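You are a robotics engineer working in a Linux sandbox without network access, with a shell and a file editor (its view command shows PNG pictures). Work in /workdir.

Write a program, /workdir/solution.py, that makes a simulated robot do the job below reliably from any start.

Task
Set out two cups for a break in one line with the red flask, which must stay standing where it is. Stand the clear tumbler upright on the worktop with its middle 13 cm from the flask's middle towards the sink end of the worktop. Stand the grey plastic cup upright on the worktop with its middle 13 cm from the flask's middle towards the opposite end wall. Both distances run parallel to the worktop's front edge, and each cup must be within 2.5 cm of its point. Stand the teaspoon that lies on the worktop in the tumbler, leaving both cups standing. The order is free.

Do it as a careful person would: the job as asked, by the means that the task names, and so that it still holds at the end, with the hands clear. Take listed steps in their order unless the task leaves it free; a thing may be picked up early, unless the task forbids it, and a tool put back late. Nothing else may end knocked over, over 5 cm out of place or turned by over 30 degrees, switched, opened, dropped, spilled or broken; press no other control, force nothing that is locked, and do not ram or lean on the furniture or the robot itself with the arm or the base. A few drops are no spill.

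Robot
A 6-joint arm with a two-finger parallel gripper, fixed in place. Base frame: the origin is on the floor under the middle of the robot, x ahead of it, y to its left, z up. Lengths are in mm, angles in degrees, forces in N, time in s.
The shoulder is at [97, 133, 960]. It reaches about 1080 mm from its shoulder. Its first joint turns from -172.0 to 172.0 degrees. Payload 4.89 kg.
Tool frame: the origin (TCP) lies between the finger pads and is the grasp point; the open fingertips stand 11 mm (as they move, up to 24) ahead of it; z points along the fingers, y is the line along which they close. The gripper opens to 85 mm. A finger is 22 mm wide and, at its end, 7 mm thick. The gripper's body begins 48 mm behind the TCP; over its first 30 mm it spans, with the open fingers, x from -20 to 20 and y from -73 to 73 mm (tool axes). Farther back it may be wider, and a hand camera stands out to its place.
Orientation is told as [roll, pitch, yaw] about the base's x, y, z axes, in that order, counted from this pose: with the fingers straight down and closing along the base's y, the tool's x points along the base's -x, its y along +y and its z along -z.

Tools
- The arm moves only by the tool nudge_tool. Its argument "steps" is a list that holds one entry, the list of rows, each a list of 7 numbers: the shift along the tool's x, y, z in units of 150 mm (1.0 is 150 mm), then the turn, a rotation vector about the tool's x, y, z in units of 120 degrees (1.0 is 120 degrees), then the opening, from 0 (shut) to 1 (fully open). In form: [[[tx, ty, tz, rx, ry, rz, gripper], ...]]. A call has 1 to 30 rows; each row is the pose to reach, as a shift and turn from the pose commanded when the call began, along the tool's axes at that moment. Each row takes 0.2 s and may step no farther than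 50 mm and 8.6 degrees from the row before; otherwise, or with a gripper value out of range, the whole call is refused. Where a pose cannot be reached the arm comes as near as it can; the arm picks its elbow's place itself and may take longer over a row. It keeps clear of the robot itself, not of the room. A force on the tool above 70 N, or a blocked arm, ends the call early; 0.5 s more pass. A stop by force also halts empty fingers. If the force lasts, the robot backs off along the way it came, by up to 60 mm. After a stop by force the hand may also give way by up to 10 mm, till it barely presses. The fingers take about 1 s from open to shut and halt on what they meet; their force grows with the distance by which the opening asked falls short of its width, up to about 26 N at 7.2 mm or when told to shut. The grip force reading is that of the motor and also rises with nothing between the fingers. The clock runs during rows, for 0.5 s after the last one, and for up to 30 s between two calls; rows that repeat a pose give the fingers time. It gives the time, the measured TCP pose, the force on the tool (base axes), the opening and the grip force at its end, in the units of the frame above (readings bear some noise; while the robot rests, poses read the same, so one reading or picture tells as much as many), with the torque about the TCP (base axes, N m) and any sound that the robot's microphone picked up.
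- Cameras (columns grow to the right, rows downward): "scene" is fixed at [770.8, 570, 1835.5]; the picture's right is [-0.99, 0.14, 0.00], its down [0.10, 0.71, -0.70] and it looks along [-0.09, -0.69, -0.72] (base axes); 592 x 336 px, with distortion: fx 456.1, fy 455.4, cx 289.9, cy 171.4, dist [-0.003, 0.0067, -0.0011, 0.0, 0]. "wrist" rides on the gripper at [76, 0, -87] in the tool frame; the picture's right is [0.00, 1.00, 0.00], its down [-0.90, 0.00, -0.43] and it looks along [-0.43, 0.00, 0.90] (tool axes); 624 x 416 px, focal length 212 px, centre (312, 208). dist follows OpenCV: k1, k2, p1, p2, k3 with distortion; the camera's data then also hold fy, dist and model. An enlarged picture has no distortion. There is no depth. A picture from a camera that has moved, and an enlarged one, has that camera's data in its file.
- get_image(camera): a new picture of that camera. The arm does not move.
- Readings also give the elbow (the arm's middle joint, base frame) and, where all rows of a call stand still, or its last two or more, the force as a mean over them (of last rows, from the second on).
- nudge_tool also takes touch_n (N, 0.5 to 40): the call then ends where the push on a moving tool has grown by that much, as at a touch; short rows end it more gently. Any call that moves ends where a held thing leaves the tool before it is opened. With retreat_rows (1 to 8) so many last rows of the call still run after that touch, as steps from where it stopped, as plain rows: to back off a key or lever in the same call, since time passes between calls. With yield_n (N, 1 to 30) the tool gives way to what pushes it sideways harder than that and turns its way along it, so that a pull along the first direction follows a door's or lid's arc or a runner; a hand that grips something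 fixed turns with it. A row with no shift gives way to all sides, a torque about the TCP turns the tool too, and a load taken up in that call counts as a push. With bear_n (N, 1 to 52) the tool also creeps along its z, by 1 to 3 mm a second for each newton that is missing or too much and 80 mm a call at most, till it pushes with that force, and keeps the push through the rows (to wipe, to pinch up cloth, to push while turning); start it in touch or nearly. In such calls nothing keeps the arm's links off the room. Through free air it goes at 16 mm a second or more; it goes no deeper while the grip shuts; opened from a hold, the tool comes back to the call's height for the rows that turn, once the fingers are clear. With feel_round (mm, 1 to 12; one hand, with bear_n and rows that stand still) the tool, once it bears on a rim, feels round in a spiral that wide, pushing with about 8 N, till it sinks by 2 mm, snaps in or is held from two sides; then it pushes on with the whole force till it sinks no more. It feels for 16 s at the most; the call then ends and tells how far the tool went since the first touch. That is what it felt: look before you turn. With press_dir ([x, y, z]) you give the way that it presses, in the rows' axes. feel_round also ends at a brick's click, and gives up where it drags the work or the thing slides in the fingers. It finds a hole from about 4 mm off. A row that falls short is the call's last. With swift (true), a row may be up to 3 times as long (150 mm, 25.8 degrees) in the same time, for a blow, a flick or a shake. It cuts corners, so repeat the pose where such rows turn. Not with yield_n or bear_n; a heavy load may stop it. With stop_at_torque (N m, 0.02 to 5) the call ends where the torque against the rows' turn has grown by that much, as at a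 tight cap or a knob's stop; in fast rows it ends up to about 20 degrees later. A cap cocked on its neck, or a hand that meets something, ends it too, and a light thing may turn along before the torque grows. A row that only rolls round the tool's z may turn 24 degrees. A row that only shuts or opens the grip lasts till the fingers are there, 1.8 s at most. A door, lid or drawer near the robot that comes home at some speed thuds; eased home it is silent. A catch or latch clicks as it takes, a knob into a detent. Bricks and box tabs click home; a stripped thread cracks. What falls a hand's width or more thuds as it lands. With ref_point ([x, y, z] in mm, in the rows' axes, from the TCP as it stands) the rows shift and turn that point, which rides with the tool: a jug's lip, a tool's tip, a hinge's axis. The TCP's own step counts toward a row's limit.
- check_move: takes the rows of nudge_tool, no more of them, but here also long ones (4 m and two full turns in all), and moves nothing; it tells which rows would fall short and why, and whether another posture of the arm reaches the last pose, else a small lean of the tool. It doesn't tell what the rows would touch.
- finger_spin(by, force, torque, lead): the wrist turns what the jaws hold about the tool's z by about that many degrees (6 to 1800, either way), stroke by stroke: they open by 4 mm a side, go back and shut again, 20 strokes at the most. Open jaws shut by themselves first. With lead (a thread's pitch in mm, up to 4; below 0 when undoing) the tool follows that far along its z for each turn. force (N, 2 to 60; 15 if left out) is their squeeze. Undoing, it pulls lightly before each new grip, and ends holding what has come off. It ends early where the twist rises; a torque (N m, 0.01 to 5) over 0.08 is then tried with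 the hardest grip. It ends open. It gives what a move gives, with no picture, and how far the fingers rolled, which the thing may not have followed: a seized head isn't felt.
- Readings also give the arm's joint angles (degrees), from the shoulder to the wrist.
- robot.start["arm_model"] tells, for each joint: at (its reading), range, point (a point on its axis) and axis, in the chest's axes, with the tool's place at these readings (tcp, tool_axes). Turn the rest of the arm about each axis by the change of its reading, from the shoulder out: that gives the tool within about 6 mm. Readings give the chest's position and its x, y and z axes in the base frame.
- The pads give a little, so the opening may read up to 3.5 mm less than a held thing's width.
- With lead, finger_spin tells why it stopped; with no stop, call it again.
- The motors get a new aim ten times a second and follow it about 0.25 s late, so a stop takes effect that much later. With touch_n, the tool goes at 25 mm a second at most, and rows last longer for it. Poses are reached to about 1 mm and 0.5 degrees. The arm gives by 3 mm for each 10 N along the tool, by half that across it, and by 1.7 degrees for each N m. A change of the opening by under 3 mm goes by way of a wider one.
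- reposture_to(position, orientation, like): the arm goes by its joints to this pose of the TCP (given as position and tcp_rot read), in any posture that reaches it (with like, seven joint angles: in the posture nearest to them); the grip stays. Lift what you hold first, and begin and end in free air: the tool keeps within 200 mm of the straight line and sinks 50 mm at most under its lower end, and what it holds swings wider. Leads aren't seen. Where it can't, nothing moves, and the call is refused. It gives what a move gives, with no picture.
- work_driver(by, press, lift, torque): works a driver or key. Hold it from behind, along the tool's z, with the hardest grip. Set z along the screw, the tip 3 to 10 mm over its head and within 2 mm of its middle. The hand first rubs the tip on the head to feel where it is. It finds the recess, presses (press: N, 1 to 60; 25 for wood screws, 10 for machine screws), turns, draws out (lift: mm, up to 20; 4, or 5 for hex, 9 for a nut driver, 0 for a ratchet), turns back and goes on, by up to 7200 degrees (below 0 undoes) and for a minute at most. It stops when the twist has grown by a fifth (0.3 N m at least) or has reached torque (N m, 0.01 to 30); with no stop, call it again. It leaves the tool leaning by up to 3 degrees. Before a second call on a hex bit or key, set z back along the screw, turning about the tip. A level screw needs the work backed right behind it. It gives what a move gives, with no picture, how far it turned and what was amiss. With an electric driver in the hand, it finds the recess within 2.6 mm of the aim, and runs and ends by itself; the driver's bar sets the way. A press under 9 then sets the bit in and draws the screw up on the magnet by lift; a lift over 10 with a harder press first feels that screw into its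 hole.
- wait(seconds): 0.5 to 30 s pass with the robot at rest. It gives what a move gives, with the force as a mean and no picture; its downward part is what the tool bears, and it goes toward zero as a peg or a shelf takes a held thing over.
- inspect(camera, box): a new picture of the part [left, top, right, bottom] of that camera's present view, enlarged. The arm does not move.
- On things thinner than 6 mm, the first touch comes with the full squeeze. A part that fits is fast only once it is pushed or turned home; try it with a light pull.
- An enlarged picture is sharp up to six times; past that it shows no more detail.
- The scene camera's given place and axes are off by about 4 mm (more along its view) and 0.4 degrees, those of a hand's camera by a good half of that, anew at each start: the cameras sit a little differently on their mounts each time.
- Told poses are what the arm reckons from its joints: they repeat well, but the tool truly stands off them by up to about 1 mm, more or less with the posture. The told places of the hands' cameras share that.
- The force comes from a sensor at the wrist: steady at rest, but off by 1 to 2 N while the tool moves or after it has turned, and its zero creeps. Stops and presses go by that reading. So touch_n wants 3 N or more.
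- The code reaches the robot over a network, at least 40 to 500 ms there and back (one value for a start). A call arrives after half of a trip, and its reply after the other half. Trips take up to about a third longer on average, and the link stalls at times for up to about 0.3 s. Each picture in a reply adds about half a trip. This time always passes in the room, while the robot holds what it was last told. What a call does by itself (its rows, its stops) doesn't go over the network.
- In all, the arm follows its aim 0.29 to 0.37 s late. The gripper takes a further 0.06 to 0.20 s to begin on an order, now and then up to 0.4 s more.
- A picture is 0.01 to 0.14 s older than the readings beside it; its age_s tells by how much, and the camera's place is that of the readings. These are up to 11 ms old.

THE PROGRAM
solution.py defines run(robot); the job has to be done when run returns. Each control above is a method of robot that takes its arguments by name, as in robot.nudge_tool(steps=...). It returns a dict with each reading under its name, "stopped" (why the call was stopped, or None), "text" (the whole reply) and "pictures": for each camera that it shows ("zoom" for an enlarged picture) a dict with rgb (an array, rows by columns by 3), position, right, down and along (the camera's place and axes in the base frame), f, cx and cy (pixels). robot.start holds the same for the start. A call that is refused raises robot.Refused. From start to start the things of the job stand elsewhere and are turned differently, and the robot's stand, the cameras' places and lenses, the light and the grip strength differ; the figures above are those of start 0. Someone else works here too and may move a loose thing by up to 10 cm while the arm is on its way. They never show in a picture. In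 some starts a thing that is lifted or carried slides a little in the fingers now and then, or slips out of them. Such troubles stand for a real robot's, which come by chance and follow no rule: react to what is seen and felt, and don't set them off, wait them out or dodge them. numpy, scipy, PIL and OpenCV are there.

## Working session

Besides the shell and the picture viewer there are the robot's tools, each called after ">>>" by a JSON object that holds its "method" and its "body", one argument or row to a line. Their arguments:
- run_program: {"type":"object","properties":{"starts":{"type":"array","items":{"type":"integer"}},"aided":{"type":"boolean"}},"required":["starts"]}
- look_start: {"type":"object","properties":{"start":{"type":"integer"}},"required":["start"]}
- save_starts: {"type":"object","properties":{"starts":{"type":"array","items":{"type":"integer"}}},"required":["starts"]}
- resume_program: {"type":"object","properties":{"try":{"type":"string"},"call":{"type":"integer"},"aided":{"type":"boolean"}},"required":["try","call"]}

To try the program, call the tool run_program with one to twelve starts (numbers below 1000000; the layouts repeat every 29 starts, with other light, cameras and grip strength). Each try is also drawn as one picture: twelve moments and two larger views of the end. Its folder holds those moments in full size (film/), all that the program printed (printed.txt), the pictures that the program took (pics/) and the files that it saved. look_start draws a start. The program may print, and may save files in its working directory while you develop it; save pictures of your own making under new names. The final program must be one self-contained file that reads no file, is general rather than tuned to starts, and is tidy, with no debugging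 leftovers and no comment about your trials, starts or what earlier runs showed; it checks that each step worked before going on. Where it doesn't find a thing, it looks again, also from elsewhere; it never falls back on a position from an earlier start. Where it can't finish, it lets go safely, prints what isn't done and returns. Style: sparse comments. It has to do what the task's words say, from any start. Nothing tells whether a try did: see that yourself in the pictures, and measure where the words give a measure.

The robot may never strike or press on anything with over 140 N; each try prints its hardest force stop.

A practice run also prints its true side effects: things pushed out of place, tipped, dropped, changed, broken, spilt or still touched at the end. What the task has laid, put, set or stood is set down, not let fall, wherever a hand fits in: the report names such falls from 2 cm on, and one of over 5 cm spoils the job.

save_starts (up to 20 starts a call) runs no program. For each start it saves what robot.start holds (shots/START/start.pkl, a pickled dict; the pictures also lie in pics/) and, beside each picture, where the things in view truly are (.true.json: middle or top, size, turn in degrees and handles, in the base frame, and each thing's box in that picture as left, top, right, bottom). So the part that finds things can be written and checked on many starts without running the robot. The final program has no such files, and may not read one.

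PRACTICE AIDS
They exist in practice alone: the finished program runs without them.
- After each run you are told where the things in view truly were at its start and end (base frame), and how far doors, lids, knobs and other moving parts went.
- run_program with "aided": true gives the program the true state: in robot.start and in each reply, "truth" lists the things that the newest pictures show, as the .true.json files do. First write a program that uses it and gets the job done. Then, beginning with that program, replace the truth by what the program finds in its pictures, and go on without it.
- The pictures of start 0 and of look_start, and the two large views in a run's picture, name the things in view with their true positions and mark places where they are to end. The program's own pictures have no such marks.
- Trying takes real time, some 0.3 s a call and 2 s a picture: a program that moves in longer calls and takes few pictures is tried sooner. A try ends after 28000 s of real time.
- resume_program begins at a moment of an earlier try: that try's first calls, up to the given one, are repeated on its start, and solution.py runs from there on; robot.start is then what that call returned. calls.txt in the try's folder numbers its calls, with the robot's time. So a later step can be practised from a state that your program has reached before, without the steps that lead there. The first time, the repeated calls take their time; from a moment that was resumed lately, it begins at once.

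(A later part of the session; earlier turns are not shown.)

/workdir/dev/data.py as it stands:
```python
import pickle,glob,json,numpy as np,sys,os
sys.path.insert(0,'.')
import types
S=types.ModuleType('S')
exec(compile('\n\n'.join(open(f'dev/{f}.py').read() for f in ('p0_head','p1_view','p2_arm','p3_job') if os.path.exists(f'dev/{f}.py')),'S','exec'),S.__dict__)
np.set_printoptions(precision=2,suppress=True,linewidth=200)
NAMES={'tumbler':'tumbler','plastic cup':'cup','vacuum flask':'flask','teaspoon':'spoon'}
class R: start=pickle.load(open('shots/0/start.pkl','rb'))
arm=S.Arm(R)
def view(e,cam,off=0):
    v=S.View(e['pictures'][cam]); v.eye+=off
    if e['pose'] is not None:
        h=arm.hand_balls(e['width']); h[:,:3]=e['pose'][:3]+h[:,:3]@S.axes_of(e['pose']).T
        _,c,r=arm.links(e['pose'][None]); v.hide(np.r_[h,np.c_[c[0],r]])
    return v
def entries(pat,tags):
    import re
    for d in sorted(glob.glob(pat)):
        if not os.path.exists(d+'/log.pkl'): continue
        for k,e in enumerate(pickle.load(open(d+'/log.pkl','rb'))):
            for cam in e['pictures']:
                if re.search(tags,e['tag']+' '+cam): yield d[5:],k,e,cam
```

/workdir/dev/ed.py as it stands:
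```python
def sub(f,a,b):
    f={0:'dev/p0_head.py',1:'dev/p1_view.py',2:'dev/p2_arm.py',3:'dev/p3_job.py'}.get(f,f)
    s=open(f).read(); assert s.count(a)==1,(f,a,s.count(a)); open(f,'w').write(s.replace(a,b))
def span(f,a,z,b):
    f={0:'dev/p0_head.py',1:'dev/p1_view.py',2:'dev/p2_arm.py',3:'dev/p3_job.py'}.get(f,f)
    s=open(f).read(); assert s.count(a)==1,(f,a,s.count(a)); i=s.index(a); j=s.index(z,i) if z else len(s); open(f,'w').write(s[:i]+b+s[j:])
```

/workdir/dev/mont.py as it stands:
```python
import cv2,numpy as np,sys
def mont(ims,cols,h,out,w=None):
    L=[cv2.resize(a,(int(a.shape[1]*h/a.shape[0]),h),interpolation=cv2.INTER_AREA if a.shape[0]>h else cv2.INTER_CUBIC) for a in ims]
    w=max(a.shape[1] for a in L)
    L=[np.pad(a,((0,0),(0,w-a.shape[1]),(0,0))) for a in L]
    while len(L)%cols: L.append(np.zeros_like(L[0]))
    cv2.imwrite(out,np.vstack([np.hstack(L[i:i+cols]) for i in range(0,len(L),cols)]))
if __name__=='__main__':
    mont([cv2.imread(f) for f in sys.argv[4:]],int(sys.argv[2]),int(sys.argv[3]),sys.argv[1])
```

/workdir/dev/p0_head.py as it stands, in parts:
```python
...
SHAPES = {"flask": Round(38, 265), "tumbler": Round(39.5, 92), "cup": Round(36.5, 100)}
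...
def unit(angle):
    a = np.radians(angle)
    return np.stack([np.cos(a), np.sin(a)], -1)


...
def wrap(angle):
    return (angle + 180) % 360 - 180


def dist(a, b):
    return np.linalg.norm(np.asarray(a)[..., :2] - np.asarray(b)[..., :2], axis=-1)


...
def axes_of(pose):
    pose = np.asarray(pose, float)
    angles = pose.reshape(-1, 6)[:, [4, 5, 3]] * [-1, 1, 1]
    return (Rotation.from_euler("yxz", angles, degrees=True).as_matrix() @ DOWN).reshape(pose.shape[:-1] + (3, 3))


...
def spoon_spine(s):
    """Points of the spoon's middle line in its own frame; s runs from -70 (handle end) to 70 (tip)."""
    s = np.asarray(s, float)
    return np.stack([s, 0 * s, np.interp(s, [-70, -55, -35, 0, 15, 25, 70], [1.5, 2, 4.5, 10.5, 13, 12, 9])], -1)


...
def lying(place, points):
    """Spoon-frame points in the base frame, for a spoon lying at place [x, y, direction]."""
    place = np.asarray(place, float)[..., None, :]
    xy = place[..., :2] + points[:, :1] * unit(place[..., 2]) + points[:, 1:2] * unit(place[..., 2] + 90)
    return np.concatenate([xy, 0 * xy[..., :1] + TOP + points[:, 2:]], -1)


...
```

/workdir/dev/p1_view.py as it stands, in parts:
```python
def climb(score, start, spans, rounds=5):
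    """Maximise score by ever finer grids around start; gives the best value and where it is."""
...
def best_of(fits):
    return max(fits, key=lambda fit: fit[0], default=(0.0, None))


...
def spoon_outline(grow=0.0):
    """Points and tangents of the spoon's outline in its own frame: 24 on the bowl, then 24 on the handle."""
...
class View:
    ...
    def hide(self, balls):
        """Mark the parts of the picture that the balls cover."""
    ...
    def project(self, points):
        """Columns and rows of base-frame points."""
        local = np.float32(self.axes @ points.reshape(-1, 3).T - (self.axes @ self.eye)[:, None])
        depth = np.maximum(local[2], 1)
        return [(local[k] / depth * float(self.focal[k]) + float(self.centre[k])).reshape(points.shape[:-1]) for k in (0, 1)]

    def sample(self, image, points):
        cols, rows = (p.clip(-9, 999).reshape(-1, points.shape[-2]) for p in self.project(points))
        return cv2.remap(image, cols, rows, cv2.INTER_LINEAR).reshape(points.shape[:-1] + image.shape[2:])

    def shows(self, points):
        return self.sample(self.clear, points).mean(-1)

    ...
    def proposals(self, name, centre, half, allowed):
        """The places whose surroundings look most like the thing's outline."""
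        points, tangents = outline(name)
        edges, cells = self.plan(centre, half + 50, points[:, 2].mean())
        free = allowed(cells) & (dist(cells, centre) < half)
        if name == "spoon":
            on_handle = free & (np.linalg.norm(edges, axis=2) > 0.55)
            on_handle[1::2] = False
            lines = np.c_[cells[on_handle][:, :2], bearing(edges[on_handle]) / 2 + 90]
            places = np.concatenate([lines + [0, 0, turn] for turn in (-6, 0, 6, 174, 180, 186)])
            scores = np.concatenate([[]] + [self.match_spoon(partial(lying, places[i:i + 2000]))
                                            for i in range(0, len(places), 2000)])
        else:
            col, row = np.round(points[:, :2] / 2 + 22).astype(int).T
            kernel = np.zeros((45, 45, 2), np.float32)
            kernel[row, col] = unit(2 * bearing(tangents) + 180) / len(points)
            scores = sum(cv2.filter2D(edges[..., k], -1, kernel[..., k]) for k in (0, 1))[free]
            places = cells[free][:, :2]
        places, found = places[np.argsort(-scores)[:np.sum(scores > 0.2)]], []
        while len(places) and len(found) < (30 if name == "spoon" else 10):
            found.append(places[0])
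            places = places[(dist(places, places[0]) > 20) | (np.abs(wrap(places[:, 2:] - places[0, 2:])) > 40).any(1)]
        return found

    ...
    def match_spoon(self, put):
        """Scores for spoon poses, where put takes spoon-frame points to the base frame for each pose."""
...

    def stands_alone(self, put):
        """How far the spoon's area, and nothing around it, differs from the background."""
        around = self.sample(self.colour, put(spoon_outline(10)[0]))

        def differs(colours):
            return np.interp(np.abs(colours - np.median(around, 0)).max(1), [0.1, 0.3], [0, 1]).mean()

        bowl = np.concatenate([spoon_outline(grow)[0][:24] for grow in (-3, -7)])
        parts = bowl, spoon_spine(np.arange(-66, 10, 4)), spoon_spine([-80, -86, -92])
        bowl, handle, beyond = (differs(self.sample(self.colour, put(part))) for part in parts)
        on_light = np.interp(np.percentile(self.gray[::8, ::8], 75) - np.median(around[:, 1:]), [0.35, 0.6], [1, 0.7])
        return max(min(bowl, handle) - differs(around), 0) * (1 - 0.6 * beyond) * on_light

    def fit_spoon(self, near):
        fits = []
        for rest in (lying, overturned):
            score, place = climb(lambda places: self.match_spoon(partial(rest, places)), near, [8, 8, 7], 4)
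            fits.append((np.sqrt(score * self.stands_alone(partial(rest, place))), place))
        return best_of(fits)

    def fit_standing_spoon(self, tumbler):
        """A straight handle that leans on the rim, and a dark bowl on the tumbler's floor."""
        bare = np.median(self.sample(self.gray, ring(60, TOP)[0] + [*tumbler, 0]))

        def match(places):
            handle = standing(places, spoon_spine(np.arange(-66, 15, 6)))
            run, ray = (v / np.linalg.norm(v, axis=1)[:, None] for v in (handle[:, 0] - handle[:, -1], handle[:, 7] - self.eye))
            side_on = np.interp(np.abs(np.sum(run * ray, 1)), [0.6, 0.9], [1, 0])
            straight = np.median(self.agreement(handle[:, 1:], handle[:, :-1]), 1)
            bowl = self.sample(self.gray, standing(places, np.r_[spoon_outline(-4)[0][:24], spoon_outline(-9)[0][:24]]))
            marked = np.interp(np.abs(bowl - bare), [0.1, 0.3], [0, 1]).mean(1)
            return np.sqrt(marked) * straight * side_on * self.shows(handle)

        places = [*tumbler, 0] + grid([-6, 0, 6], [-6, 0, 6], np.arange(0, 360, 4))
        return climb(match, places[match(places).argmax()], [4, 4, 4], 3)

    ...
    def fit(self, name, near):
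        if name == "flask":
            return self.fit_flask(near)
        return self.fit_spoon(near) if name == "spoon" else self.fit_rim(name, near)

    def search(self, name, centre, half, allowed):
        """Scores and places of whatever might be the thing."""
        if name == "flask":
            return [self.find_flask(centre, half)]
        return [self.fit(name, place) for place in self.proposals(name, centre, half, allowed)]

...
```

```bash
cd /workdir && cat dev/pic.py dev/cand.py dev/ev12.py; grep -E "LOOK|WEIGH|STEP|GLANCE|Setback" runs/008_start41/trace.txt | cut -c1-260
```

```text
from data import *
import cv2
from mont import mont
out=[]
for a in sys.argv[3:]:
    run,ks=a.split(':'); L=pickle.load(open(f'runs/{run}/log.pkl','rb'))
    for k in ks.split(','):
        e=L[int(k)]; cam=list(e['pictures'])[0]; im=e['pictures'][cam]['rgb'][...,::-1].copy()
        cv2.putText(im,f"{run} {k} {e['tag'][:12]}",(5,20),0,.7,(0,255,255),2); out.append(im)
mont(out,int(sys.argv[1]),int(sys.argv[2]),'dev/a.png')
from data import *
import cv2
from mont import mont
out=[]
for a in sys.argv[3:]:
    run,ks=a.split(':'); L=pickle.load(open(f'runs/{run}/log.pkl','rb'))
    for k in ks.split(','):
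        e=L[int(k)]; im=e['pictures']['wrist']['rgb'][...,::-1].copy(); v=view(e,'wrist',S.axes_of(e['pose'])@e['mount']); F,o=e['frame']
        for n,col in(('tumbler',(255,255,0)),('cup',(0,255,0)),('spoon',(0,255,255))):
            for s,p in sorted(v.search(n,o+250*F[1],680,lambda c:(abs((c[...,:2]-o)@F[1]-325)<325)&(S.dist(c,arm.base)<1200)),key=lambda f:-f[0])[:3]:
                if s<.42: continue
                xs,ys=v.project(S.lying([*p,0][:3],S.outline(n)[0][::3]))
                for x,y in zip(xs,ys): cv2.circle(im,(int(x+.5),int(y+.5)),0,col,-1)
                cv2.putText(im,f'{s:.2f}',(int(xs.min()),int(ys.min())-3),0,.45,col,1)
        cv2.putText(im,f"{run} {k}",(5,410),0,.7,(0,255,255),2); out.append(im)
mont(out,int(sys.argv[1]),int(sys.argv[2]),'dev/a.png')
from data import *
res={}
for d,k,e,cam in entries(sys.argv[1],'^(survey|approach).*wrist'):
    if k>22: continue
    v=view(e,cam,S.axes_of(e['pose'])@e['mount']); kind=e['tag'][:4]
    for n,t in e['raw'].items():
        tr=np.array(t['centre'][:2]+[t['yaw']]*(n=='spoon'))
        if kind=='appr' and S.dist(tr,e['pose'])>60 or k<2 or t['centre'][2]>905 and n=='spoon': continue
        s,p=v.fit(n,tr+2); b=S.bearing(tr[:2]-v.eye[:2])
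        if s>.5 or kind=='appr': res.setdefault((n,kind),[]).append([s,*S.unit([b,b+90])@(p-tr)[:2]])
for k in sorted(res): a=np.array(res[k]); print(k,len(a),'score',np.percentile(a[:,0],[0,10,50]),'mean',a[:,1:].mean(0),'sd',a[:,1:].std(0),'max',abs(a[:,1:]).max(0))
LOOK 0 start {'tumbler': [673, -224, 896, -158, 0], 'cup': [466, -398, 900, -54, 0], 'spoon': [588, -416, 857, -130, 0], 'flask': [668, -440, 976, -135, 0]}
LOOK 1 get_bearings {'tumbler': [673, -224, 896, -158, 0], 'cup': [466, -398, 900, -54, 0], 'spoon': [588, -416, 857, -130, 0], 'flask': [668, -440, 976, -135, 0]}
LOOK 2 get_bearings {'tumbler': [673, -224, 896, -158, 0], 'cup': [466, -398, 900, -54, 0], 'spoon': [588, -416, 857, -130, 0], 'flask': [668, -440, 976, -135, 0]}
LOOK 3 survey<f {'tumbler': [673, -224, 896, -158, 0], 'cup': [466, -398, 900, -54, 0], 'spoon': [588, -416, 857, -130, 0], 'flask': [668, -440, 976, -135, 0]}
WEIGH [] {'flask': [0.94], 'tumbler': [0.88, 0.56, 0.49], 'cup': [0.98, 0.4, 0.37], 'spoon': [0.65, 0.52, 0.44]}
LOOK 4 survey<f {'tumbler': [673, -224, 896, -158, 0], 'cup': [466, -398, 900, -54, 0], 'spoon': [588, -416, 857, -130, 0], 'flask': [668, -440, 976, -135, 0]}
WEIGH [] {'flask': [0.78], 'tumbler': [0.88, 0.55, 0.48], 'cup': [0.97, 0.37, 0.35], 'spoon': [0.68, 0.43, 0.41]}
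STEP move:cup {'flask': ([669, -442], 1.9), 'tumbler': ([671, -224], 2.3), 'cup': ([464, -398], 1.8), 'spoon': ([590, -410, 229], 6.4)} rack [-359.4  102.1] 45.017809308992014 300.89333333333326
LOOK 5 approach<f<move_cup {'tumbler': [673, -224, 896, -158, 0], 'cup': [466, -398, 900, -54, 0], 'spoon': [588, -416, 857, -130, 0], 'flask': [668, -440, 976, -135, 0]}
GLANCE cup {'flask': ([669, -442], 1.9), 'tumbler': ([671, -224], 2.3), 'cup': ([465, -399], 1.3), 'spoon': ([590, -410, 229], 6.4)}
LOOK 6 approach<f<move_cup {'tumbler': [673, -224, 896, -158, 0], 'cup': [466, -398, 900, -54, 0], 'spoon': [588, -416, 857, -130, 0], 'flask': [668, -440, 976, -135, 0]}
GLANCE cup {'flask': ([669, -442], 1.9), 'tumbler': ([671, -224], 2.3), 'cup': ([465, -399], 1.1), 'spoon': ([590, -410, 229], 6.4)}
LOOK 7 survey<f {'tumbler': [673, -224, 896, -158, 0], 'cup': [576, -534, 900, -82, 0], 'spoon': [588, -416, 857, -130, 0], 'flask': [668, -440, 976, -135, 0]}
WEIGH ['spoon'] {'flask': [0.93], 'tumbler': [0.89, 0.53, 0.51], 'cup': [0.97, 0.44, 0.36], 'spoon': [0.53, 0.49, 0.42]}
LOOK 8 survey<f {'tumbler': [673, -224, 896, -158, 0], 'cup': [576, -534, 900, -82, 0], 'spoon': [588, -416, 857, -130, 0], 'flask': [668, -440, 976, -135, 0]}
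WEIGH [] {'flask': [0.93], 'tumbler': [0.86, 0.55, 0.53], 'cup': [0.97, 0.42, 0.34], 'spoon': [0.52, 0.48, 0.45]}
STEP shift_spoon {'flask': ([670, -442], 2.4), 'tumbler': ([671, -223], 1.6), 'cup': ([575, -535], 1.5), 'spoon': ([586, -419, 229], 3.6)} rack [-370.   95.] 45.017809308992014 301.53190251641007
LOOK 9 approach<f<take_spoon<shift_spoon {'tumbler': [673, -224, 896, -158, 0], 'cup': [576, -534, 900, -82, 0], 'spoon': [588, -416, 857, -130, 0], 'flask': [668, -440, 976, -135, 0]}
GLANCE spoon {'flask': ([670, -442], 2.4), 'tumbler': ([671, -223], 1.6), 'cup': ([575, -535], 1.5), 'spoon': ([588, -417, 232], 1.5)}
LOOK 10 approach<f<take_spoon<shift_spoon {'tumbler': [673, -224, 896, -158, 0], 'cup': [576, -534, 900, -82, 0], 'spoon': [588, -416, 857, -130, 0], 'flask': [668, -440, 976, -135, 0]}
GLANCE spoon {'flask': ([670, -442], 2.4), 'tumbler': ([671, -223], 1.6), 'cup': ([575, -535], 1.5), 'spoon': ([588, -417, 230], 0.8)}
LOOK 11 survey<f {'tumbler': [673, -224, 896, -158, 0], 'cup': [576, -534, 900, -82, 0], 'spoon': [491, -367, 857, -132, 18], 'flask': [668, -440, 976, -135, 0]}
WEIGH ['spoon'] {'flask': [0.95], 'tumbler': [0.9, 0.55, 0.53], 'cup': [0.97, 0.42, 0.36], 'spoon': [0.45, 0.4, 0.38]}
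LOOK 12 survey<f {'tumbler': [673, -224, 896, -158, 0], 'cup': [576, -534, 900, -82, 0], 'spoon': [491, -367, 857, -132, 18], 'flask': [668, -440, 976, -135, 0]}
WEIGH ['spoon'] {'flask': [0.95], 'tumbler': [0.82, 0.57, 0.56], 'cup': [0.94, 0.36, 0.33], 'spoon': [0.49, 0.46, 0.45]}
LOOK 13 survey<f {'tumbler': [673, -224, 896, -158, 0], 'cup': [576, -534, 900, -82, 0], 'spoon': [491, -367, 857, -132, 18], 'flask': [668, -440, 976, -135, 0]}
WEIGH ['spoon'] {'flask': [0.77], 'tumbler': [0.88, 0.54, 0.45], 'cup': [0.94, 0.35, 0.33], 'spoon': [0.42, 0.41, 0.41]}
LOOK 14 survey<f {'tumbler': [673, -224, 896, -158, 0], 'cup': [576, -534, 900, -82, 0], 'spoon': [491, -367, 857, -132, 18], 'flask': [668, -440, 976, -135, 0]}
WEIGH ['spoon'] {'flask': [0.77], 'tumbler': [0.88, 0.88, 0.54], 'cup': [0.95, 0.46, 0.43], 'spoon': [0.38, 0.36, 0.34]}
LOOK 15 survey<f {'tumbler': [673, -224, 896, -158, 0], 'cup': [576, -534, 900, -82, 0], 'spoon': [491, -367, 857, -132, 18], 'flask': [668, -440, 976, -135, 0]}
WEIGH ['spoon'] {'flask': [0.99], 'tumbler': [0.9, 0.44, 0.34], 'cup': [0.36, 0.2, 0.18], 'spoon': [0.4, 0.31, 0.27]}
LOOK 16 survey<f {'tumbler': [673, -224, 896, -158, 0], 'cup': [576, -534, 900, -82, 0], 'spoon': [491, -367, 857, -132, 18], 'flask': [668, -440, 976, -135, 0]}
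WEIGH ['spoon'] {'flask': [0.97], 'tumbler': [0.5, 0.42, 0.34], 'cup': [0.88, 0.47, 0.47], 'spoon': [0.6, 0.3, 0.27]}
LOOK 17 survey<f {'tumbler': [673, -224, 896, -158, 0], 'cup': [576, -534, 900, -82, 0], 'spoon': [491, -367, 857, -132, 18], 'flask': [668, -440, 976, -135, 0]}
WEIGH ['spoon'] {'flask': [0.56], 'tumbler': [0.44, 0.4, 0.4], 'cup': [0.97, 0.4, 0.39], 'spoon': [0.32, 0.28, 0.27]}
LOOK 18 survey<f {'tumbler': [673, -224, 896, -158, 0], 'cup': [576, -534, 900, -82, 0], 'spoon': [491, -367, 857, -132, 18], 'flask': [668, -440, 976, -135, 0]}
WEIGH ['spoon'] {'flask': [1.0], 'tumbler': [0.42, 0.42, 0.41], 'cup': [0.2, 0.18, 0.17], 'spoon': [0.43, 0.41, 0.4]}
LOOK 19 survey<f {'tumbler': [673, -224, 896, -158, 0], 'cup': [576, -534, 900, -82, 0], 'spoon': [491, -367, 857, -132, 18], 'flask': [668, -440, 976, -135, 0]}
WEIGH ['spoon'] {'flask': [0.85], 'tumbler': [0.54, 0.36, 0.35], 'cup': [0.96, 0.89, 0.32], 'spoon': [0.4, 0.29, 0.23]}
WEIGH [] {'flask': [0.85], 'tumbler': [0.54, 0.36, 0.35], 'cup': [0.96, 0.89, 0.32], 'spoon': [0.4, 0.29, 0.23]}
STEP move:tumbler {'flask': ([664, -442], 4.7), 'tumbler': ([670, -224], 2.9), 'cup': ([575, -535], 1.5), 'spoon': ([488, -369, 226], 3.6)} rack [-370.   95.] 45.017809308992014 297.3430542092845
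LOOK 20 approach<f<move_cup {'tumbler': [673, -224, 896, -158, 0], 'cup': [576, -534, 900, -82, 0], 'spoon': [491, -367, 857, -132, 18], 'flask': [668, -440, 976, -135, 0]}
GLANCE tumbler {'flask': ([664, -442], 4.7), 'tumbler': ([672, -224], 1.2), 'cup': ([575, -535], 1.5), 'spoon': ([488, -369, 226], 3.6)}
LOOK 21 approach<f<move_cup {'tumbler': [673, -224, 896, -158, 0], 'cup': [576, -534, 900, -82, 0], 'spoon': [491, -367, 857, -132, 18], 'flask': [668, -440, 976, -135, 0]}
GLANCE tumbler {'flask': ([664, -442], 4.7), 'tumbler': ([672, -224], 1.2), 'cup': ([575, -535], 1.5), 'spoon': ([488, -369, 226], 3.6)}
LOOK 22 survey<f {'tumbler': [756, -350, 896, -133, 0], 'cup': [576, -534, 900, -82, 0], 'spoon': [491, -367, 857, -132, 18], 'flask': [668, -440, 976, -135, 0]}
WEIGH ['spoon'] {'flask': [0.91], 'tumbler': [0.84, 0.52, 0.52], 'cup': [0.97, 0.36, 0.33], 'spoon': [0.52, 0.44, 0.44]}
LOOK 23 survey<f {'tumbler': [756, -350, 896, -133, 0], 'cup': [576, -534, 900, -82, 0], 'spoon': [491, -367, 857, -132, 18], 'flask': [668, -440, 976, -135, 0]}
WEIGH ['spoon'] {'flask': [0.95], 'tumbler': [0.55, 0.48, 0.43], 'cup': [0.95, 0.31, 0.27], 'spoon': [0.49, 0.46, 0.44]}
LOOK 24 survey<f {'tumbler': [756, -350, 896, -133, 0], 'cup': [576, -534, 900, -82, 0], 'spoon': [491, -367, 857, -132, 18], 'flask': [668, -440, 976, -135, 0]}
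WEIGH [] {'flask': [0.77], 'tumbler': [0.76, 0.54, 0.49], 'cup': [0.94, 0.33, 0.31], 'spoon': [0.64, 0.39, 0.39]}
STEP stand_spoon {'flask': ([669, -441], 1.8), 'tumbler': ([755, -349], 1.2), 'cup': ([575, -535], 1.2), 'spoon': ([488, -365, 226], 3.5)} rack [-370.  185.] 45.017809308992014 301.02511591986234
LOOK 25 approach<f<take_spoon<stand_spoon {'tumbler': [756, -350, 896, -133, 0], 'cup': [576, -534, 900, -82, 0], 'spoon': [491, -367, 857, -132, 18], 'flask': [668, -440, 976, -135, 0]}
GLANCE spoon {'flask': ([669, -441], 1.8), 'tumbler': ([755, -349], 1.2), 'cup': ([575, -535], 1.2), 'spoon': ([491, -368, 226], 0.7)}
LOOK 26 approach<f<take_spoon<stand_spoon {'tumbler': [756, -350, 896, -133, 0], 'cup': [576, -534, 900, -82, 0], 'spoon': [491, -367, 857, -132, 18], 'flask': [668, -440, 976, -135, 0]}
GLANCE spoon {'flask': ([669, -441], 1.8), 'tumbler': ([755, -349], 1.2), 'cup': ([575, -535], 1.2), 'spoon': ([490, -369, 225], 1.7)}
LOOK 27 see_grip<stand_spoon {'tumbler': [756, -350, 896, -133, 0], 'cup': [576, -534, 900, -82, 0], 'spoon': [500, -361, 906, -132, 18], 'flask': [668, -440, 976, -135, 0]}
LOOK 28 see_grip<stand_spoon {'tumbler': [756, -350, 896, -133, 0], 'cup': [576, -534, 900, -82, 0], 'spoon': [760, -355, 1033, 140, 69], 'flask': [668, -440, 976, -135, 0]}
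LOOK 29 see_grip<stand_spoon {'tumbler': [756, -350, 896, -133, 0], 'cup': [576, -534, 900, -82, 0], 'spoon': [760, -355, 1043, 139, 59], 'flask': [668, -440, 976, -135, 0]}
LOOK 30 survey<f {'tumbler': [755, -350, 896, -133, 0], 'cup': [576, -534, 900, -82, 0], 'spoon': [761, -364, 918, 144, 55], 'flask': [668, -440, 976, -135, 0]}
WEIGH [] {'flask': [0.88], 'tumbler': [0.78, 0.49, 0.48], 'cup': [0.97, 0.37, 0.3], 'spoon': [0.43, 0.39, 0.35]}
STEP None {'flask': ([668, -441], 1.1), 'tumbler': ([755, -349], 0.9), 'cup': ([574, -535], 1.7)} rack [-370.  170.] 45.017809308992014 300.1922582152585
```

```bash
cd /workdir && export OMP_NUM_THREADS=1 OPENBLAS_NUM_THREADS=1 && cat > dev/sp1.py <<'E'
from data import *
import cv2
from mont import mont
from functools import partial
out=[]
for a in sys.argv[1:]:
    run,ks=a.split(':'); L=pickle.load(open(f'runs/{run}/log.pkl','rb'))
    for k in ks.split(','):
        e=L[int(k)]; im=e['pictures']['wrist']['rgb'][...,::-1].copy(); v=view(e,'wrist',S.axes_of(e['pose'])@e['mount'])
        t=e['raw']['spoon']; tr=np.array(t['centre'][:2]+[t['yaw']])
        r=[]
        for rest in (S.lying,S.overturned):
            sc,p=S.climb(lambda ps:v.match_spoon(partial(rest,ps)),tr,[8,8,7],4)
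            r+=[sc,v.stands_alone(partial(rest,p))]
        x,y=[int(c[0]) for c in v.project(np.array([t['centre']]))]
        im=cv2.copyMakeBorder(im,60,60,60,60,0)
        c=cv2.resize(im[y+20:y+100,x+10:x+110],None,fx=4,fy=4,interpolation=cv2.INTER_CUBIC)
        cv2.putText(c,f"{k} "+' '.join(f'{q:.2f}' for q in r),(5,20),0,.6,(0,0,255),2); out.append(c)
mont(out,4,320,'dev/a.png')
E
python dev/sp1.py 008_start41:3,4,7,8,11,12,13,14,16,22,23,24
```

```text
(no output)
```

View /workdir/dev/a.png

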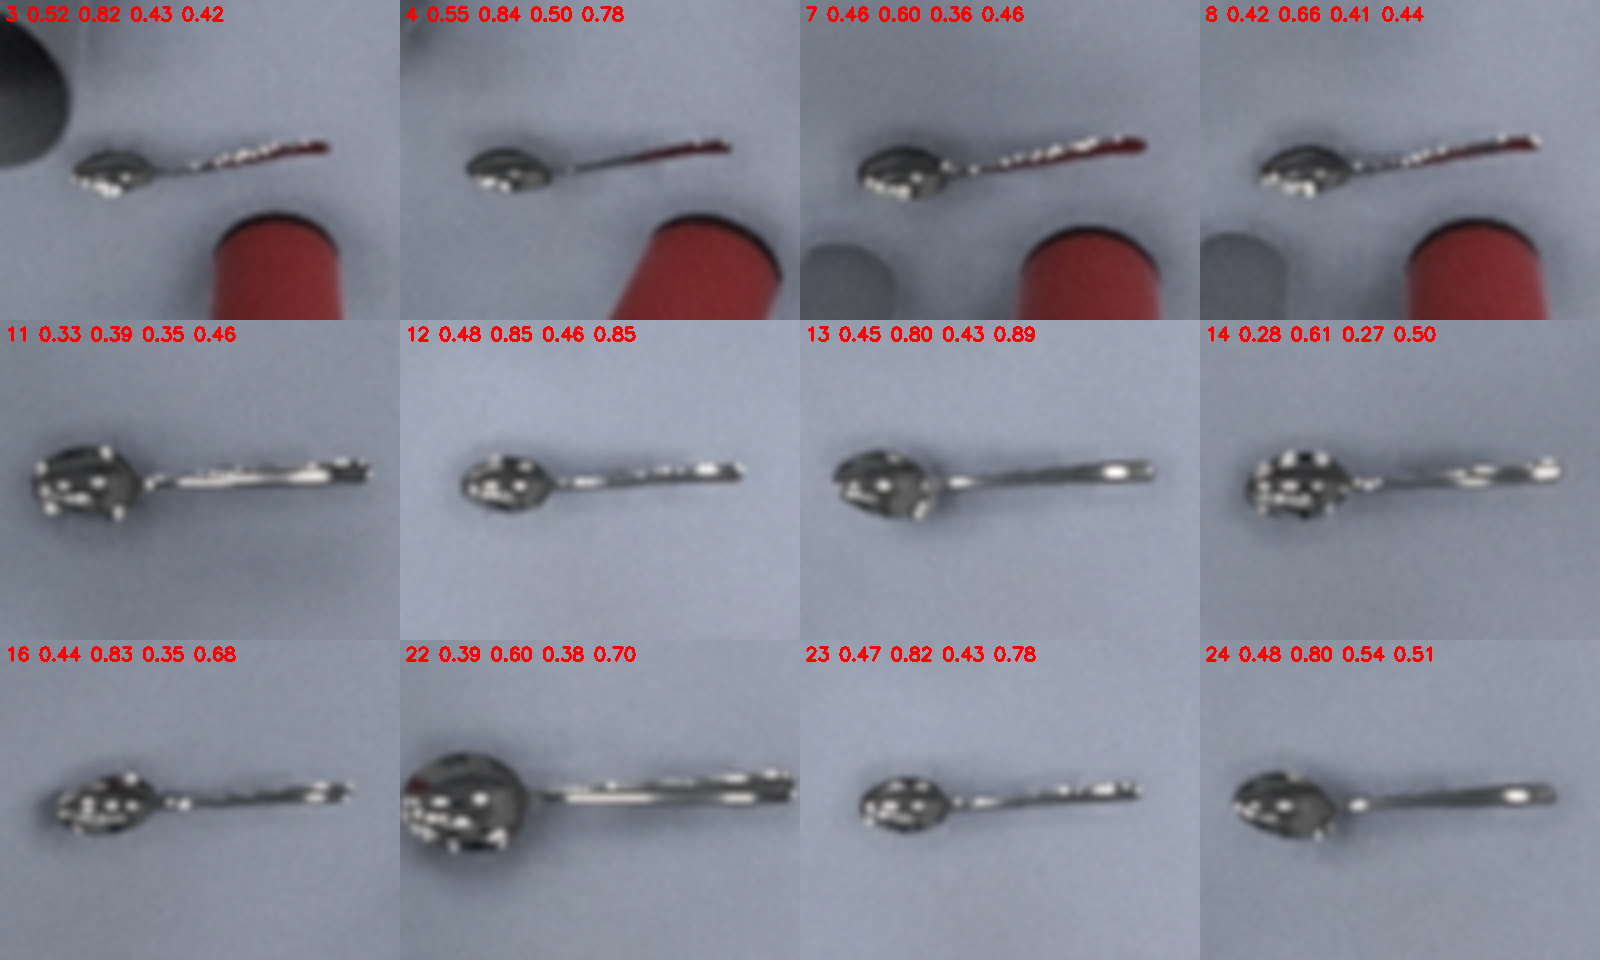

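```bash
cd /workdir && export OMP_NUM_THREADS=1 OPENBLAS_NUM_THREADS=1 && cat > dev/mkset.py <<'E'
from data import *
out=[]
for d,k,e,cam in entries('runs/0*','^(survey|approach).*wrist'):
    if 'mount' not in e or e['mount'] is None or 'spoon' not in e['raw']: continue
    v=view(e,cam,S.axes_of(e['pose'])@e['mount'])
    t=e['raw']['spoon']; tr=np.array(t['centre'][:2]+[t['yaw']])
    lies=t['centre'][2]<870
    balls=[[*e['raw'][n]['centre'][:2],z,S.SHAPES[n].rim-3] for n in S.SHAPES if n in e['raw'] for z in np.arange(S.TOP+25,S.TOP+S.SHAPES[n].height-15,15)]
    v.hide(np.array(balls))
    vis=float(v.shows(S.lying(tr,S.spoon_outline()[0]))) if lies else 0
    out.append(dict(d=d,k=k,e={q:e[q] for q in('pictures','pose','width','mount','frame','tag','raw')},tr=tr,vis=vis,lies=lies,tilt=t['tilt']))
pickle.dump(out,open('dev/set.pkl','wb'))
import collections
print(collections.Counter((o['e']['tag'][:4],o['lies'],o['vis']>.95) for o in out))
E
python dev/mkset.py; ls -la dev/set.pkl
```

```text
Traceback (most recent call last):
  File "/workdir/dev/mkset.py", line 3, in <module>
    for d,k,e,cam in entries('runs/0*','^(survey|approach).*wrist'):
                     ~~~~~~~^^^^^^^^^^^^^^^^^^^^^^^^^^^^^^^^^^^^^^^
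  File "/workdir/dev/data.py", line 22, in entries
    if re.search(tags,e['tag']+' '+cam): yield d[5:],k,e,cam
                      ~^^^^^^^
KeyError: 'tag'
ls: cannot access 'dev/set.pkl': No such file or directory
```

```bash
cd /workdir && export OMP_NUM_THREADS=1 OPENBLAS_NUM_THREADS=1 && sed -i "s#runs/0\*#runs/0[0-9][06-9]_*#" dev/mkset.py && python dev/mkset.py; ls -la dev/set.pkl
cat > dev/ev13.py <<'E'
from data import *
import time
D=pickle.load(open('dev/set.pkl','rb'))
step=int(sys.argv[1]) if len(sys.argv)>1 else 1
res=[];t=time.time()
for o in D[::step]:
    e=o['e']; v=view(e,'wrist',S.axes_of(e['pose'])@e['mount']); F,org=e['frame']
    ok=lambda c:(abs((c[...,:2]-org)@F[1]-325)<325)&(S.dist(c,arm.base)<1200)
    sv=e['tag'].startswith('survey')
    if not sv and not(o['lies'] and 'spoon' in e['tag']): continue
    f=v.search('spoon',org+250*F[1],680,ok) if sv else v.search('spoon',o['tr'],140,ok)
    tr=[(s,p) for s,p in f if o['lies'] and S.dist(p,o['tr'])<20 and abs(S.wrap(p[2]-o['tr'][2]))<15]
    fa=[(s,p) for s,p in f if not(o['lies'] and S.dist(p,o['tr'])<25 and abs(S.wrap(p[2]-o['tr'][2]))<20)]
    a,p=S.best_of(tr); b,q=S.best_of(fa)
    res.append(dict(d=o['d'],k=o['k'],sv=sv,vis=o['vis'],t=a,f=b,p=p,q=q,tr=o['tr'],direct=v.fit('spoon',o['tr']+2)[0] if o['lies'] else 0,rng=S.dist(o['tr'],v.eye)))
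pickle.dump(res,open('dev/res.pkl','wb'))
for sv in (True,False):
    r=[x for x in res if x['sv']==sv]; T=[x for x in r if x['vis']>.95]
    print('survey' if sv else 'close',len(r),len(T),'true',np.percentile([x['t'] for x in T],[0,2,5,10,25,50]),'direct',np.percentile([x['direct'] for x in T],[0,2,5,10]),'false',np.percentile([x['f'] for x in r],[50,90,98,100]),'lost',sum(x['t']<x['f'] for x in T))
    E=np.array([[*S.unit(x['tr'][2]+np.array([0,90]))@(x['p']-x['tr'])[:2],S.wrap(x['p'][2]-x['tr'][2])] for x in T if x['p'] is not None]); print('  err sd',E.std(0),'max',abs(E).max(0))
    print('  low',[(x['d'],x['k'],round(float(x['t']),2)) for x in sorted(T,key=lambda x:x['t'])[:6]])
    print('  false',[(x['d'],x['k'],round(float(x['f']),2)) for x in sorted(r,key=lambda x:-x['f'])[:6]])
print(time.time()-t)
E
python dev/ev13.py
```

```text
Counter({('surv', True, True): 154, ('appr', True, False): 122, ('appr', True, True): 113, ('surv', True, False): 40, ('surv', False, False): 25})
-rw-r--r-- 1 agent agent 354152080 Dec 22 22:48 dev/set.pkl
survey 219 154 true [0.   0.   0.   0.53 0.66 0.75] direct [0.4  0.52 0.6  0.62] false [0.38 0.46 0.51 0.55] lost 13
  err sd [1.72 1.11 0.84] max [7.01 3.47 3.21]
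  low [('007_start34', 8, 0.0), ('007_start39', 2, 0.0), ('007_start44', 7, 0.0), ('008_start34', 7, 0.0), ('008_start41', 11, 0.0), ('008_start41', 12, 0.0)]
  false [('007_start43', 9, 0.55), ('007_start43', 15, 0.55), ('007_start43', 21, 0.54), ('007_start43', 26, 0.52), ('007_start32', 10, 0.51), ('008_start41', 7, 0.51)]
close 94 91 true [0.3  0.38 0.39 0.42 0.6  0.68] direct [0.29 0.39 0.4  0.42] false [0.12 0.26 0.31 0.34] lost 0
  err sd [2.75 1.11 1.17] max [7.72 3.03 3.71]
  low [('006_start12', 9, 0.3), ('007_start44', 37, 0.36), ('007_start44', 59, 0.39), ('007_start44', 53, 0.39), ('007_start44', 41, 0.39), ('007_start44', 44, 0.4)]
  false [('007_start44', 24, 0.34), ('008_start44', 16, 0.32), ('007_start44', 31, 0.31), ('007_start37', 14, 0.31), ('007_start34', 22, 0.3), ('007_start44', 27, 0.3)]
396.9980185031891
```

```bash
cd /workdir && export OMP_NUM_THREADS=1 OPENBLAS_NUM_THREADS=1 && cp dev/res.pkl dev/res0.pkl && cat > dev/sp2.py <<'E'
from data import *
import cv2
from mont import mont
D={(o['d'],o['k']):o for o in pickle.load(open('dev/set.pkl','rb'))}
res=pickle.load(open(sys.argv[1],'rb'))
def crop(x,p,label):
    o=D[x['d'],x['k']]; e=o['e']; im=e['pictures']['wrist']['rgb'][...,::-1].copy(); v=view(e,'wrist',S.axes_of(e['pose'])@e['mount'])
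    xs,ys=v.project(S.lying(p,S.spoon_outline()[0])); h=int(max(np.ptp(xs),np.ptp(ys))*.5+14); cx,cy=int((xs.min()+xs.max())/2),int((ys.min()+ys.max())/2)
    k=130/h; c=cv2.warpAffine(im,np.array([[k,0,130-k*cx],[0,k,130-k*cy]]),(260,260),flags=cv2.INTER_CUBIC)
    for a,b in zip(xs[::2],ys[::2]): cv2.circle(c,(int(130+k*(a-cx)),int(130+k*(b-cy))),1,(0,255,255),-1)
    cv2.putText(c,f"{x['d'][1:3]}_{x['d'][9:]}:{x['k']} {label:.2f}",(3,15),0,.5,(0,0,255),2); return c
out=[]
T=[x for x in res if x['vis']>.95]
key=sys.argv[2] if len(sys.argv)>2 else 't'
def uniq(L,n):
    seen=[];o=[]
    for x in L:
        if seen.count(x['d'])<2: seen.append(x['d']); o.append(x)
    return o[:n]
out+=[crop(x,x['tr'],x[key]) for x in uniq(sorted([x for x in T if x['sv']],key=lambda x:x[key]),6)]
out+=[crop(x,x['tr'],x[key]) for x in uniq(sorted([x for x in T if not x['sv']],key=lambda x:x[key]),6)]
out+=[crop(x,x['q'],x['f']) for x in uniq(sorted(res,key=lambda x:-x['f']),12)]
mont(out,6,260,'dev/a.png')
E
python dev/sp2.py dev/res0.pkl direct
```

```text
(no output)
```

View /workdir/dev/a.png

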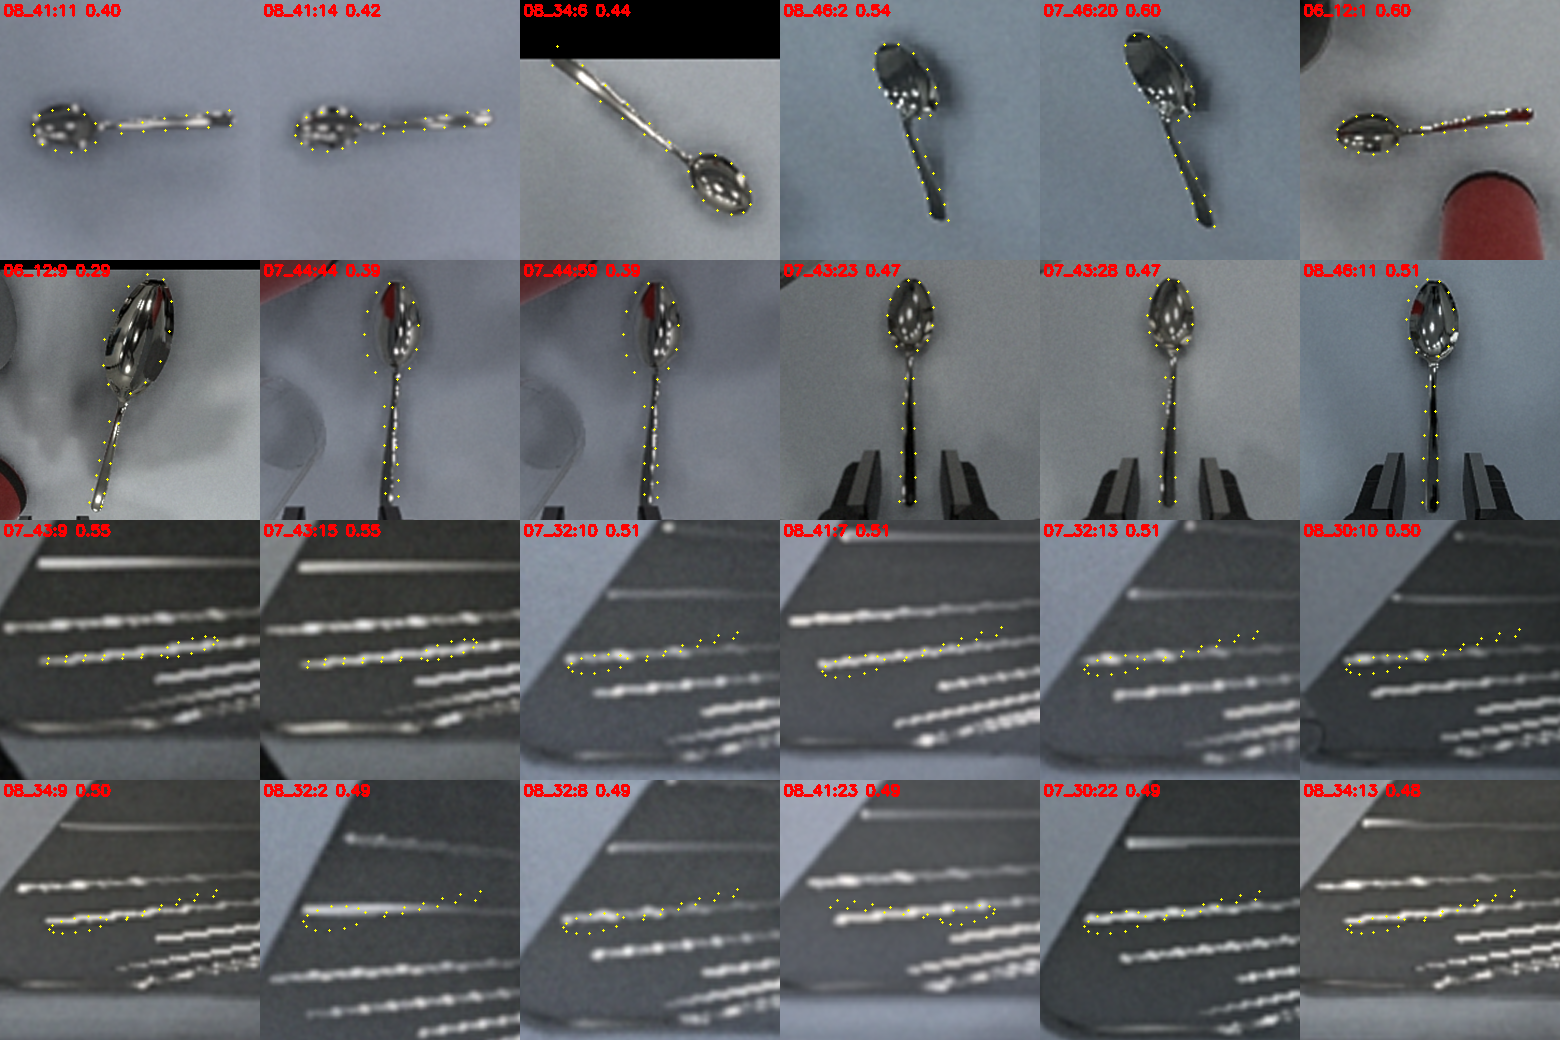

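```bash
cd /workdir && export OMP_NUM_THREADS=1 OPENBLAS_NUM_THREADS=1 && cp dev/p1_view.py dev/old/p1_view_008.py && cat > dev/sp3.py <<'E'
from data import *
from functools import partial
D={(o['d'],o['k']):o for o in pickle.load(open('dev/set.pkl','rb'))}
res=pickle.load(open('dev/res0.pkl','rb'))
A={'t':[],'f':[],'tc':[]}
for x in res:
    e=D[x['d'],x['k']]['e']; v=view(e,'wrist',S.axes_of(e['pose'])@e['mount'])
    for key,p in (('t' if x['sv'] else 'tc',x['tr'] if x['vis']>.95 else None),('f',x['q'] if x['f']>.36 else None)):
        if p is None: continue
        put=partial(S.lying,p)
        around=np.median(v.sample(v.gray,put(S.spoon_outline(10)[0])))
        bowl=v.sample(v.gray,put(np.concatenate([S.spoon_outline(g)[0][:24] for g in (-3,-7)])))
        A[key].append([S.dist(p,v.eye),np.percentile(v.gray[::8,::8],75)-around,np.percentile(around-bowl,75),np.percentile(around-bowl,50)])
for k,a in A.items(): print(k,len(a)); print(np.percentile(a,[0,2,10,50,90,98,100],axis=0).T)
E
python dev/sp3.py
```

```text
t 154
[[ 32.63  64.81 129.33 212.14 362.72 485.65 624.31]
 [ -0.17  -0.16  -0.09   0.01   0.1    0.13   0.15]
 [  0.42   0.5    0.61   0.8    0.94   0.98   1.08]
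 [  0.26   0.31   0.49   0.62   0.73   0.79   0.85]]
f 145
[[171.84 173.89 404.87 611.56 751.43 819.74 963.46]
 [ -0.14  -0.06   0.05   0.54   0.66   0.73   0.8 ]
 [ -0.45  -0.43  -0.18   0.03   0.61   0.91   1.1 ]
 [ -0.72  -0.68  -0.41  -0.02   0.33   0.41   0.49]]
tc 91
[[  3.67   5.47   8.69  30.86 116.9  120.21 120.35]
 [  0.     0.03   0.04   0.07   0.16   0.22   0.24]
 [  0.4    0.43   0.5    0.78   0.88   0.94   1.17]
 [  0.23   0.23   0.26   0.56   0.65   0.69   0.69]]
```

```bash
cd /workdir && export OMP_NUM_THREADS=1 OPENBLAS_NUM_THREADS=1 && PYTHONPATH=dev python - <<'E'
from ed import *
span(1,"    def stands_alone(self, put):","    def fit_standing_spoon",'''    def stands_alone(self, put):
        """How far the spoon's area, and nothing around it, differs from the background; the bowl is mostly darker."""
        def at(image, *parts):
            return np.stack([self.sample(image, put(part)) for part in parts], 1)

        around = at(self.gray, spoon_outline(10)[0])
        calm = 1 - np.linalg.norm(at(self.edges, spoon_outline(11)[0])[:, 0], axis=2).mean(1)
        by_bowl, by_handle = np.median(around.reshape(-1, 2, 24), 2).T[..., None, None]
        bowl = by_bowl - at(self.gray, spoon_outline(-3)[0][:24], spoon_outline(-7)[0][:24])
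        handle = by_handle - at(self.gray, *[spoon_spine(np.arange(-66, 10, 4)) + [0, y, 0] for y in (-1.5, 1.5)])
        beyond = by_handle - at(self.gray, spoon_spine([-80, -86, -92]))
        darker = np.interp(np.percentile(bowl, 75, (1, 2)), [0.1, 0.35], [0.5, 1])
        bowl, handle, beyond = (np.interp(np.abs(part), [0.1, 0.3], [0, 1]) for part in (bowl, handle, beyond))
        body = np.minimum(bowl.mean((1, 2)), handle.max(1).mean(1))
        return body * calm ** 2 * (1 - 0.6 * beyond.mean((1, 2))) * darker

    def rate_spoon(self, put):
        return np.sqrt(self.match_spoon(put) * self.stands_alone(put))

    def fit_spoon(self, near):
        fits = []
        for rest in (lying, overturned):
            place = climb(lambda places: self.match_spoon(partial(rest, places)), near, [8, 8, 7], 4)[1]
            fits.append((self.rate_spoon(partial(rest, place[None]))[0], place))
        return best_of(fits)

''')
sub(1,'''                                            for i in range(0, len(places), 2000)])
''','''                                            for i in range(0, len(places), 2000)])
            places = places[np.argsort(-scores)[:3000]]
            scores = self.rate_spoon(partial(lying, places)) if len(places) else scores
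''')
sub(1,'''len(found) < (30 if name == "spoon" else 10)''','len(found) < 10')
E
python dev/ev13.py && python dev/sp2.py dev/res.pkl
```

```text
survey 219 154 true [0.   0.3  0.33 0.36 0.41 0.46] direct [0.26 0.32 0.33 0.36] false [0.15 0.28 0.42 0.43] lost 0
  err sd [1.63 1.18 0.92] max [6.35 3.56 4.22]
  low [('008_start34', 7, 0.0), ('007_start44', 7, 0.26), ('008_start41', 14, 0.26), ('008_start34', 6, 0.3), ('008_start41', 11, 0.3), ('007_start44', 12, 0.32)]
  false [('008_start33', 15, 0.43), ('007_start33', 27, 0.43), ('008_start44', 14, 0.43), ('007_start44', 25, 0.43), ('007_start33', 1, 0.42), ('007_start44', 22, 0.41)]
close 94 91 true [0.28 0.3  0.31 0.39 0.48 0.54] direct [0.29 0.3  0.31 0.38] false [0.17 0.24 0.27 0.35] lost 0
  err sd [3.05 1.12 1.35] max [9.02 3.07 5.32]
  low [('007_start44', 34, 0.28), ('007_start44', 59, 0.29), ('007_start44', 44, 0.3), ('007_start44', 53, 0.3), ('007_start44', 41, 0.31), ('007_start44', 37, 0.31)]
  false [('008_start7', 13, 0.35), ('007_start34', 22, 0.28), ('006_start0', 14, 0.27), ('008_start41', 9, 0.26), ('007_start35', 15, 0.26), ('006_start7', 31, 0.25)]
296.59051537513733
```

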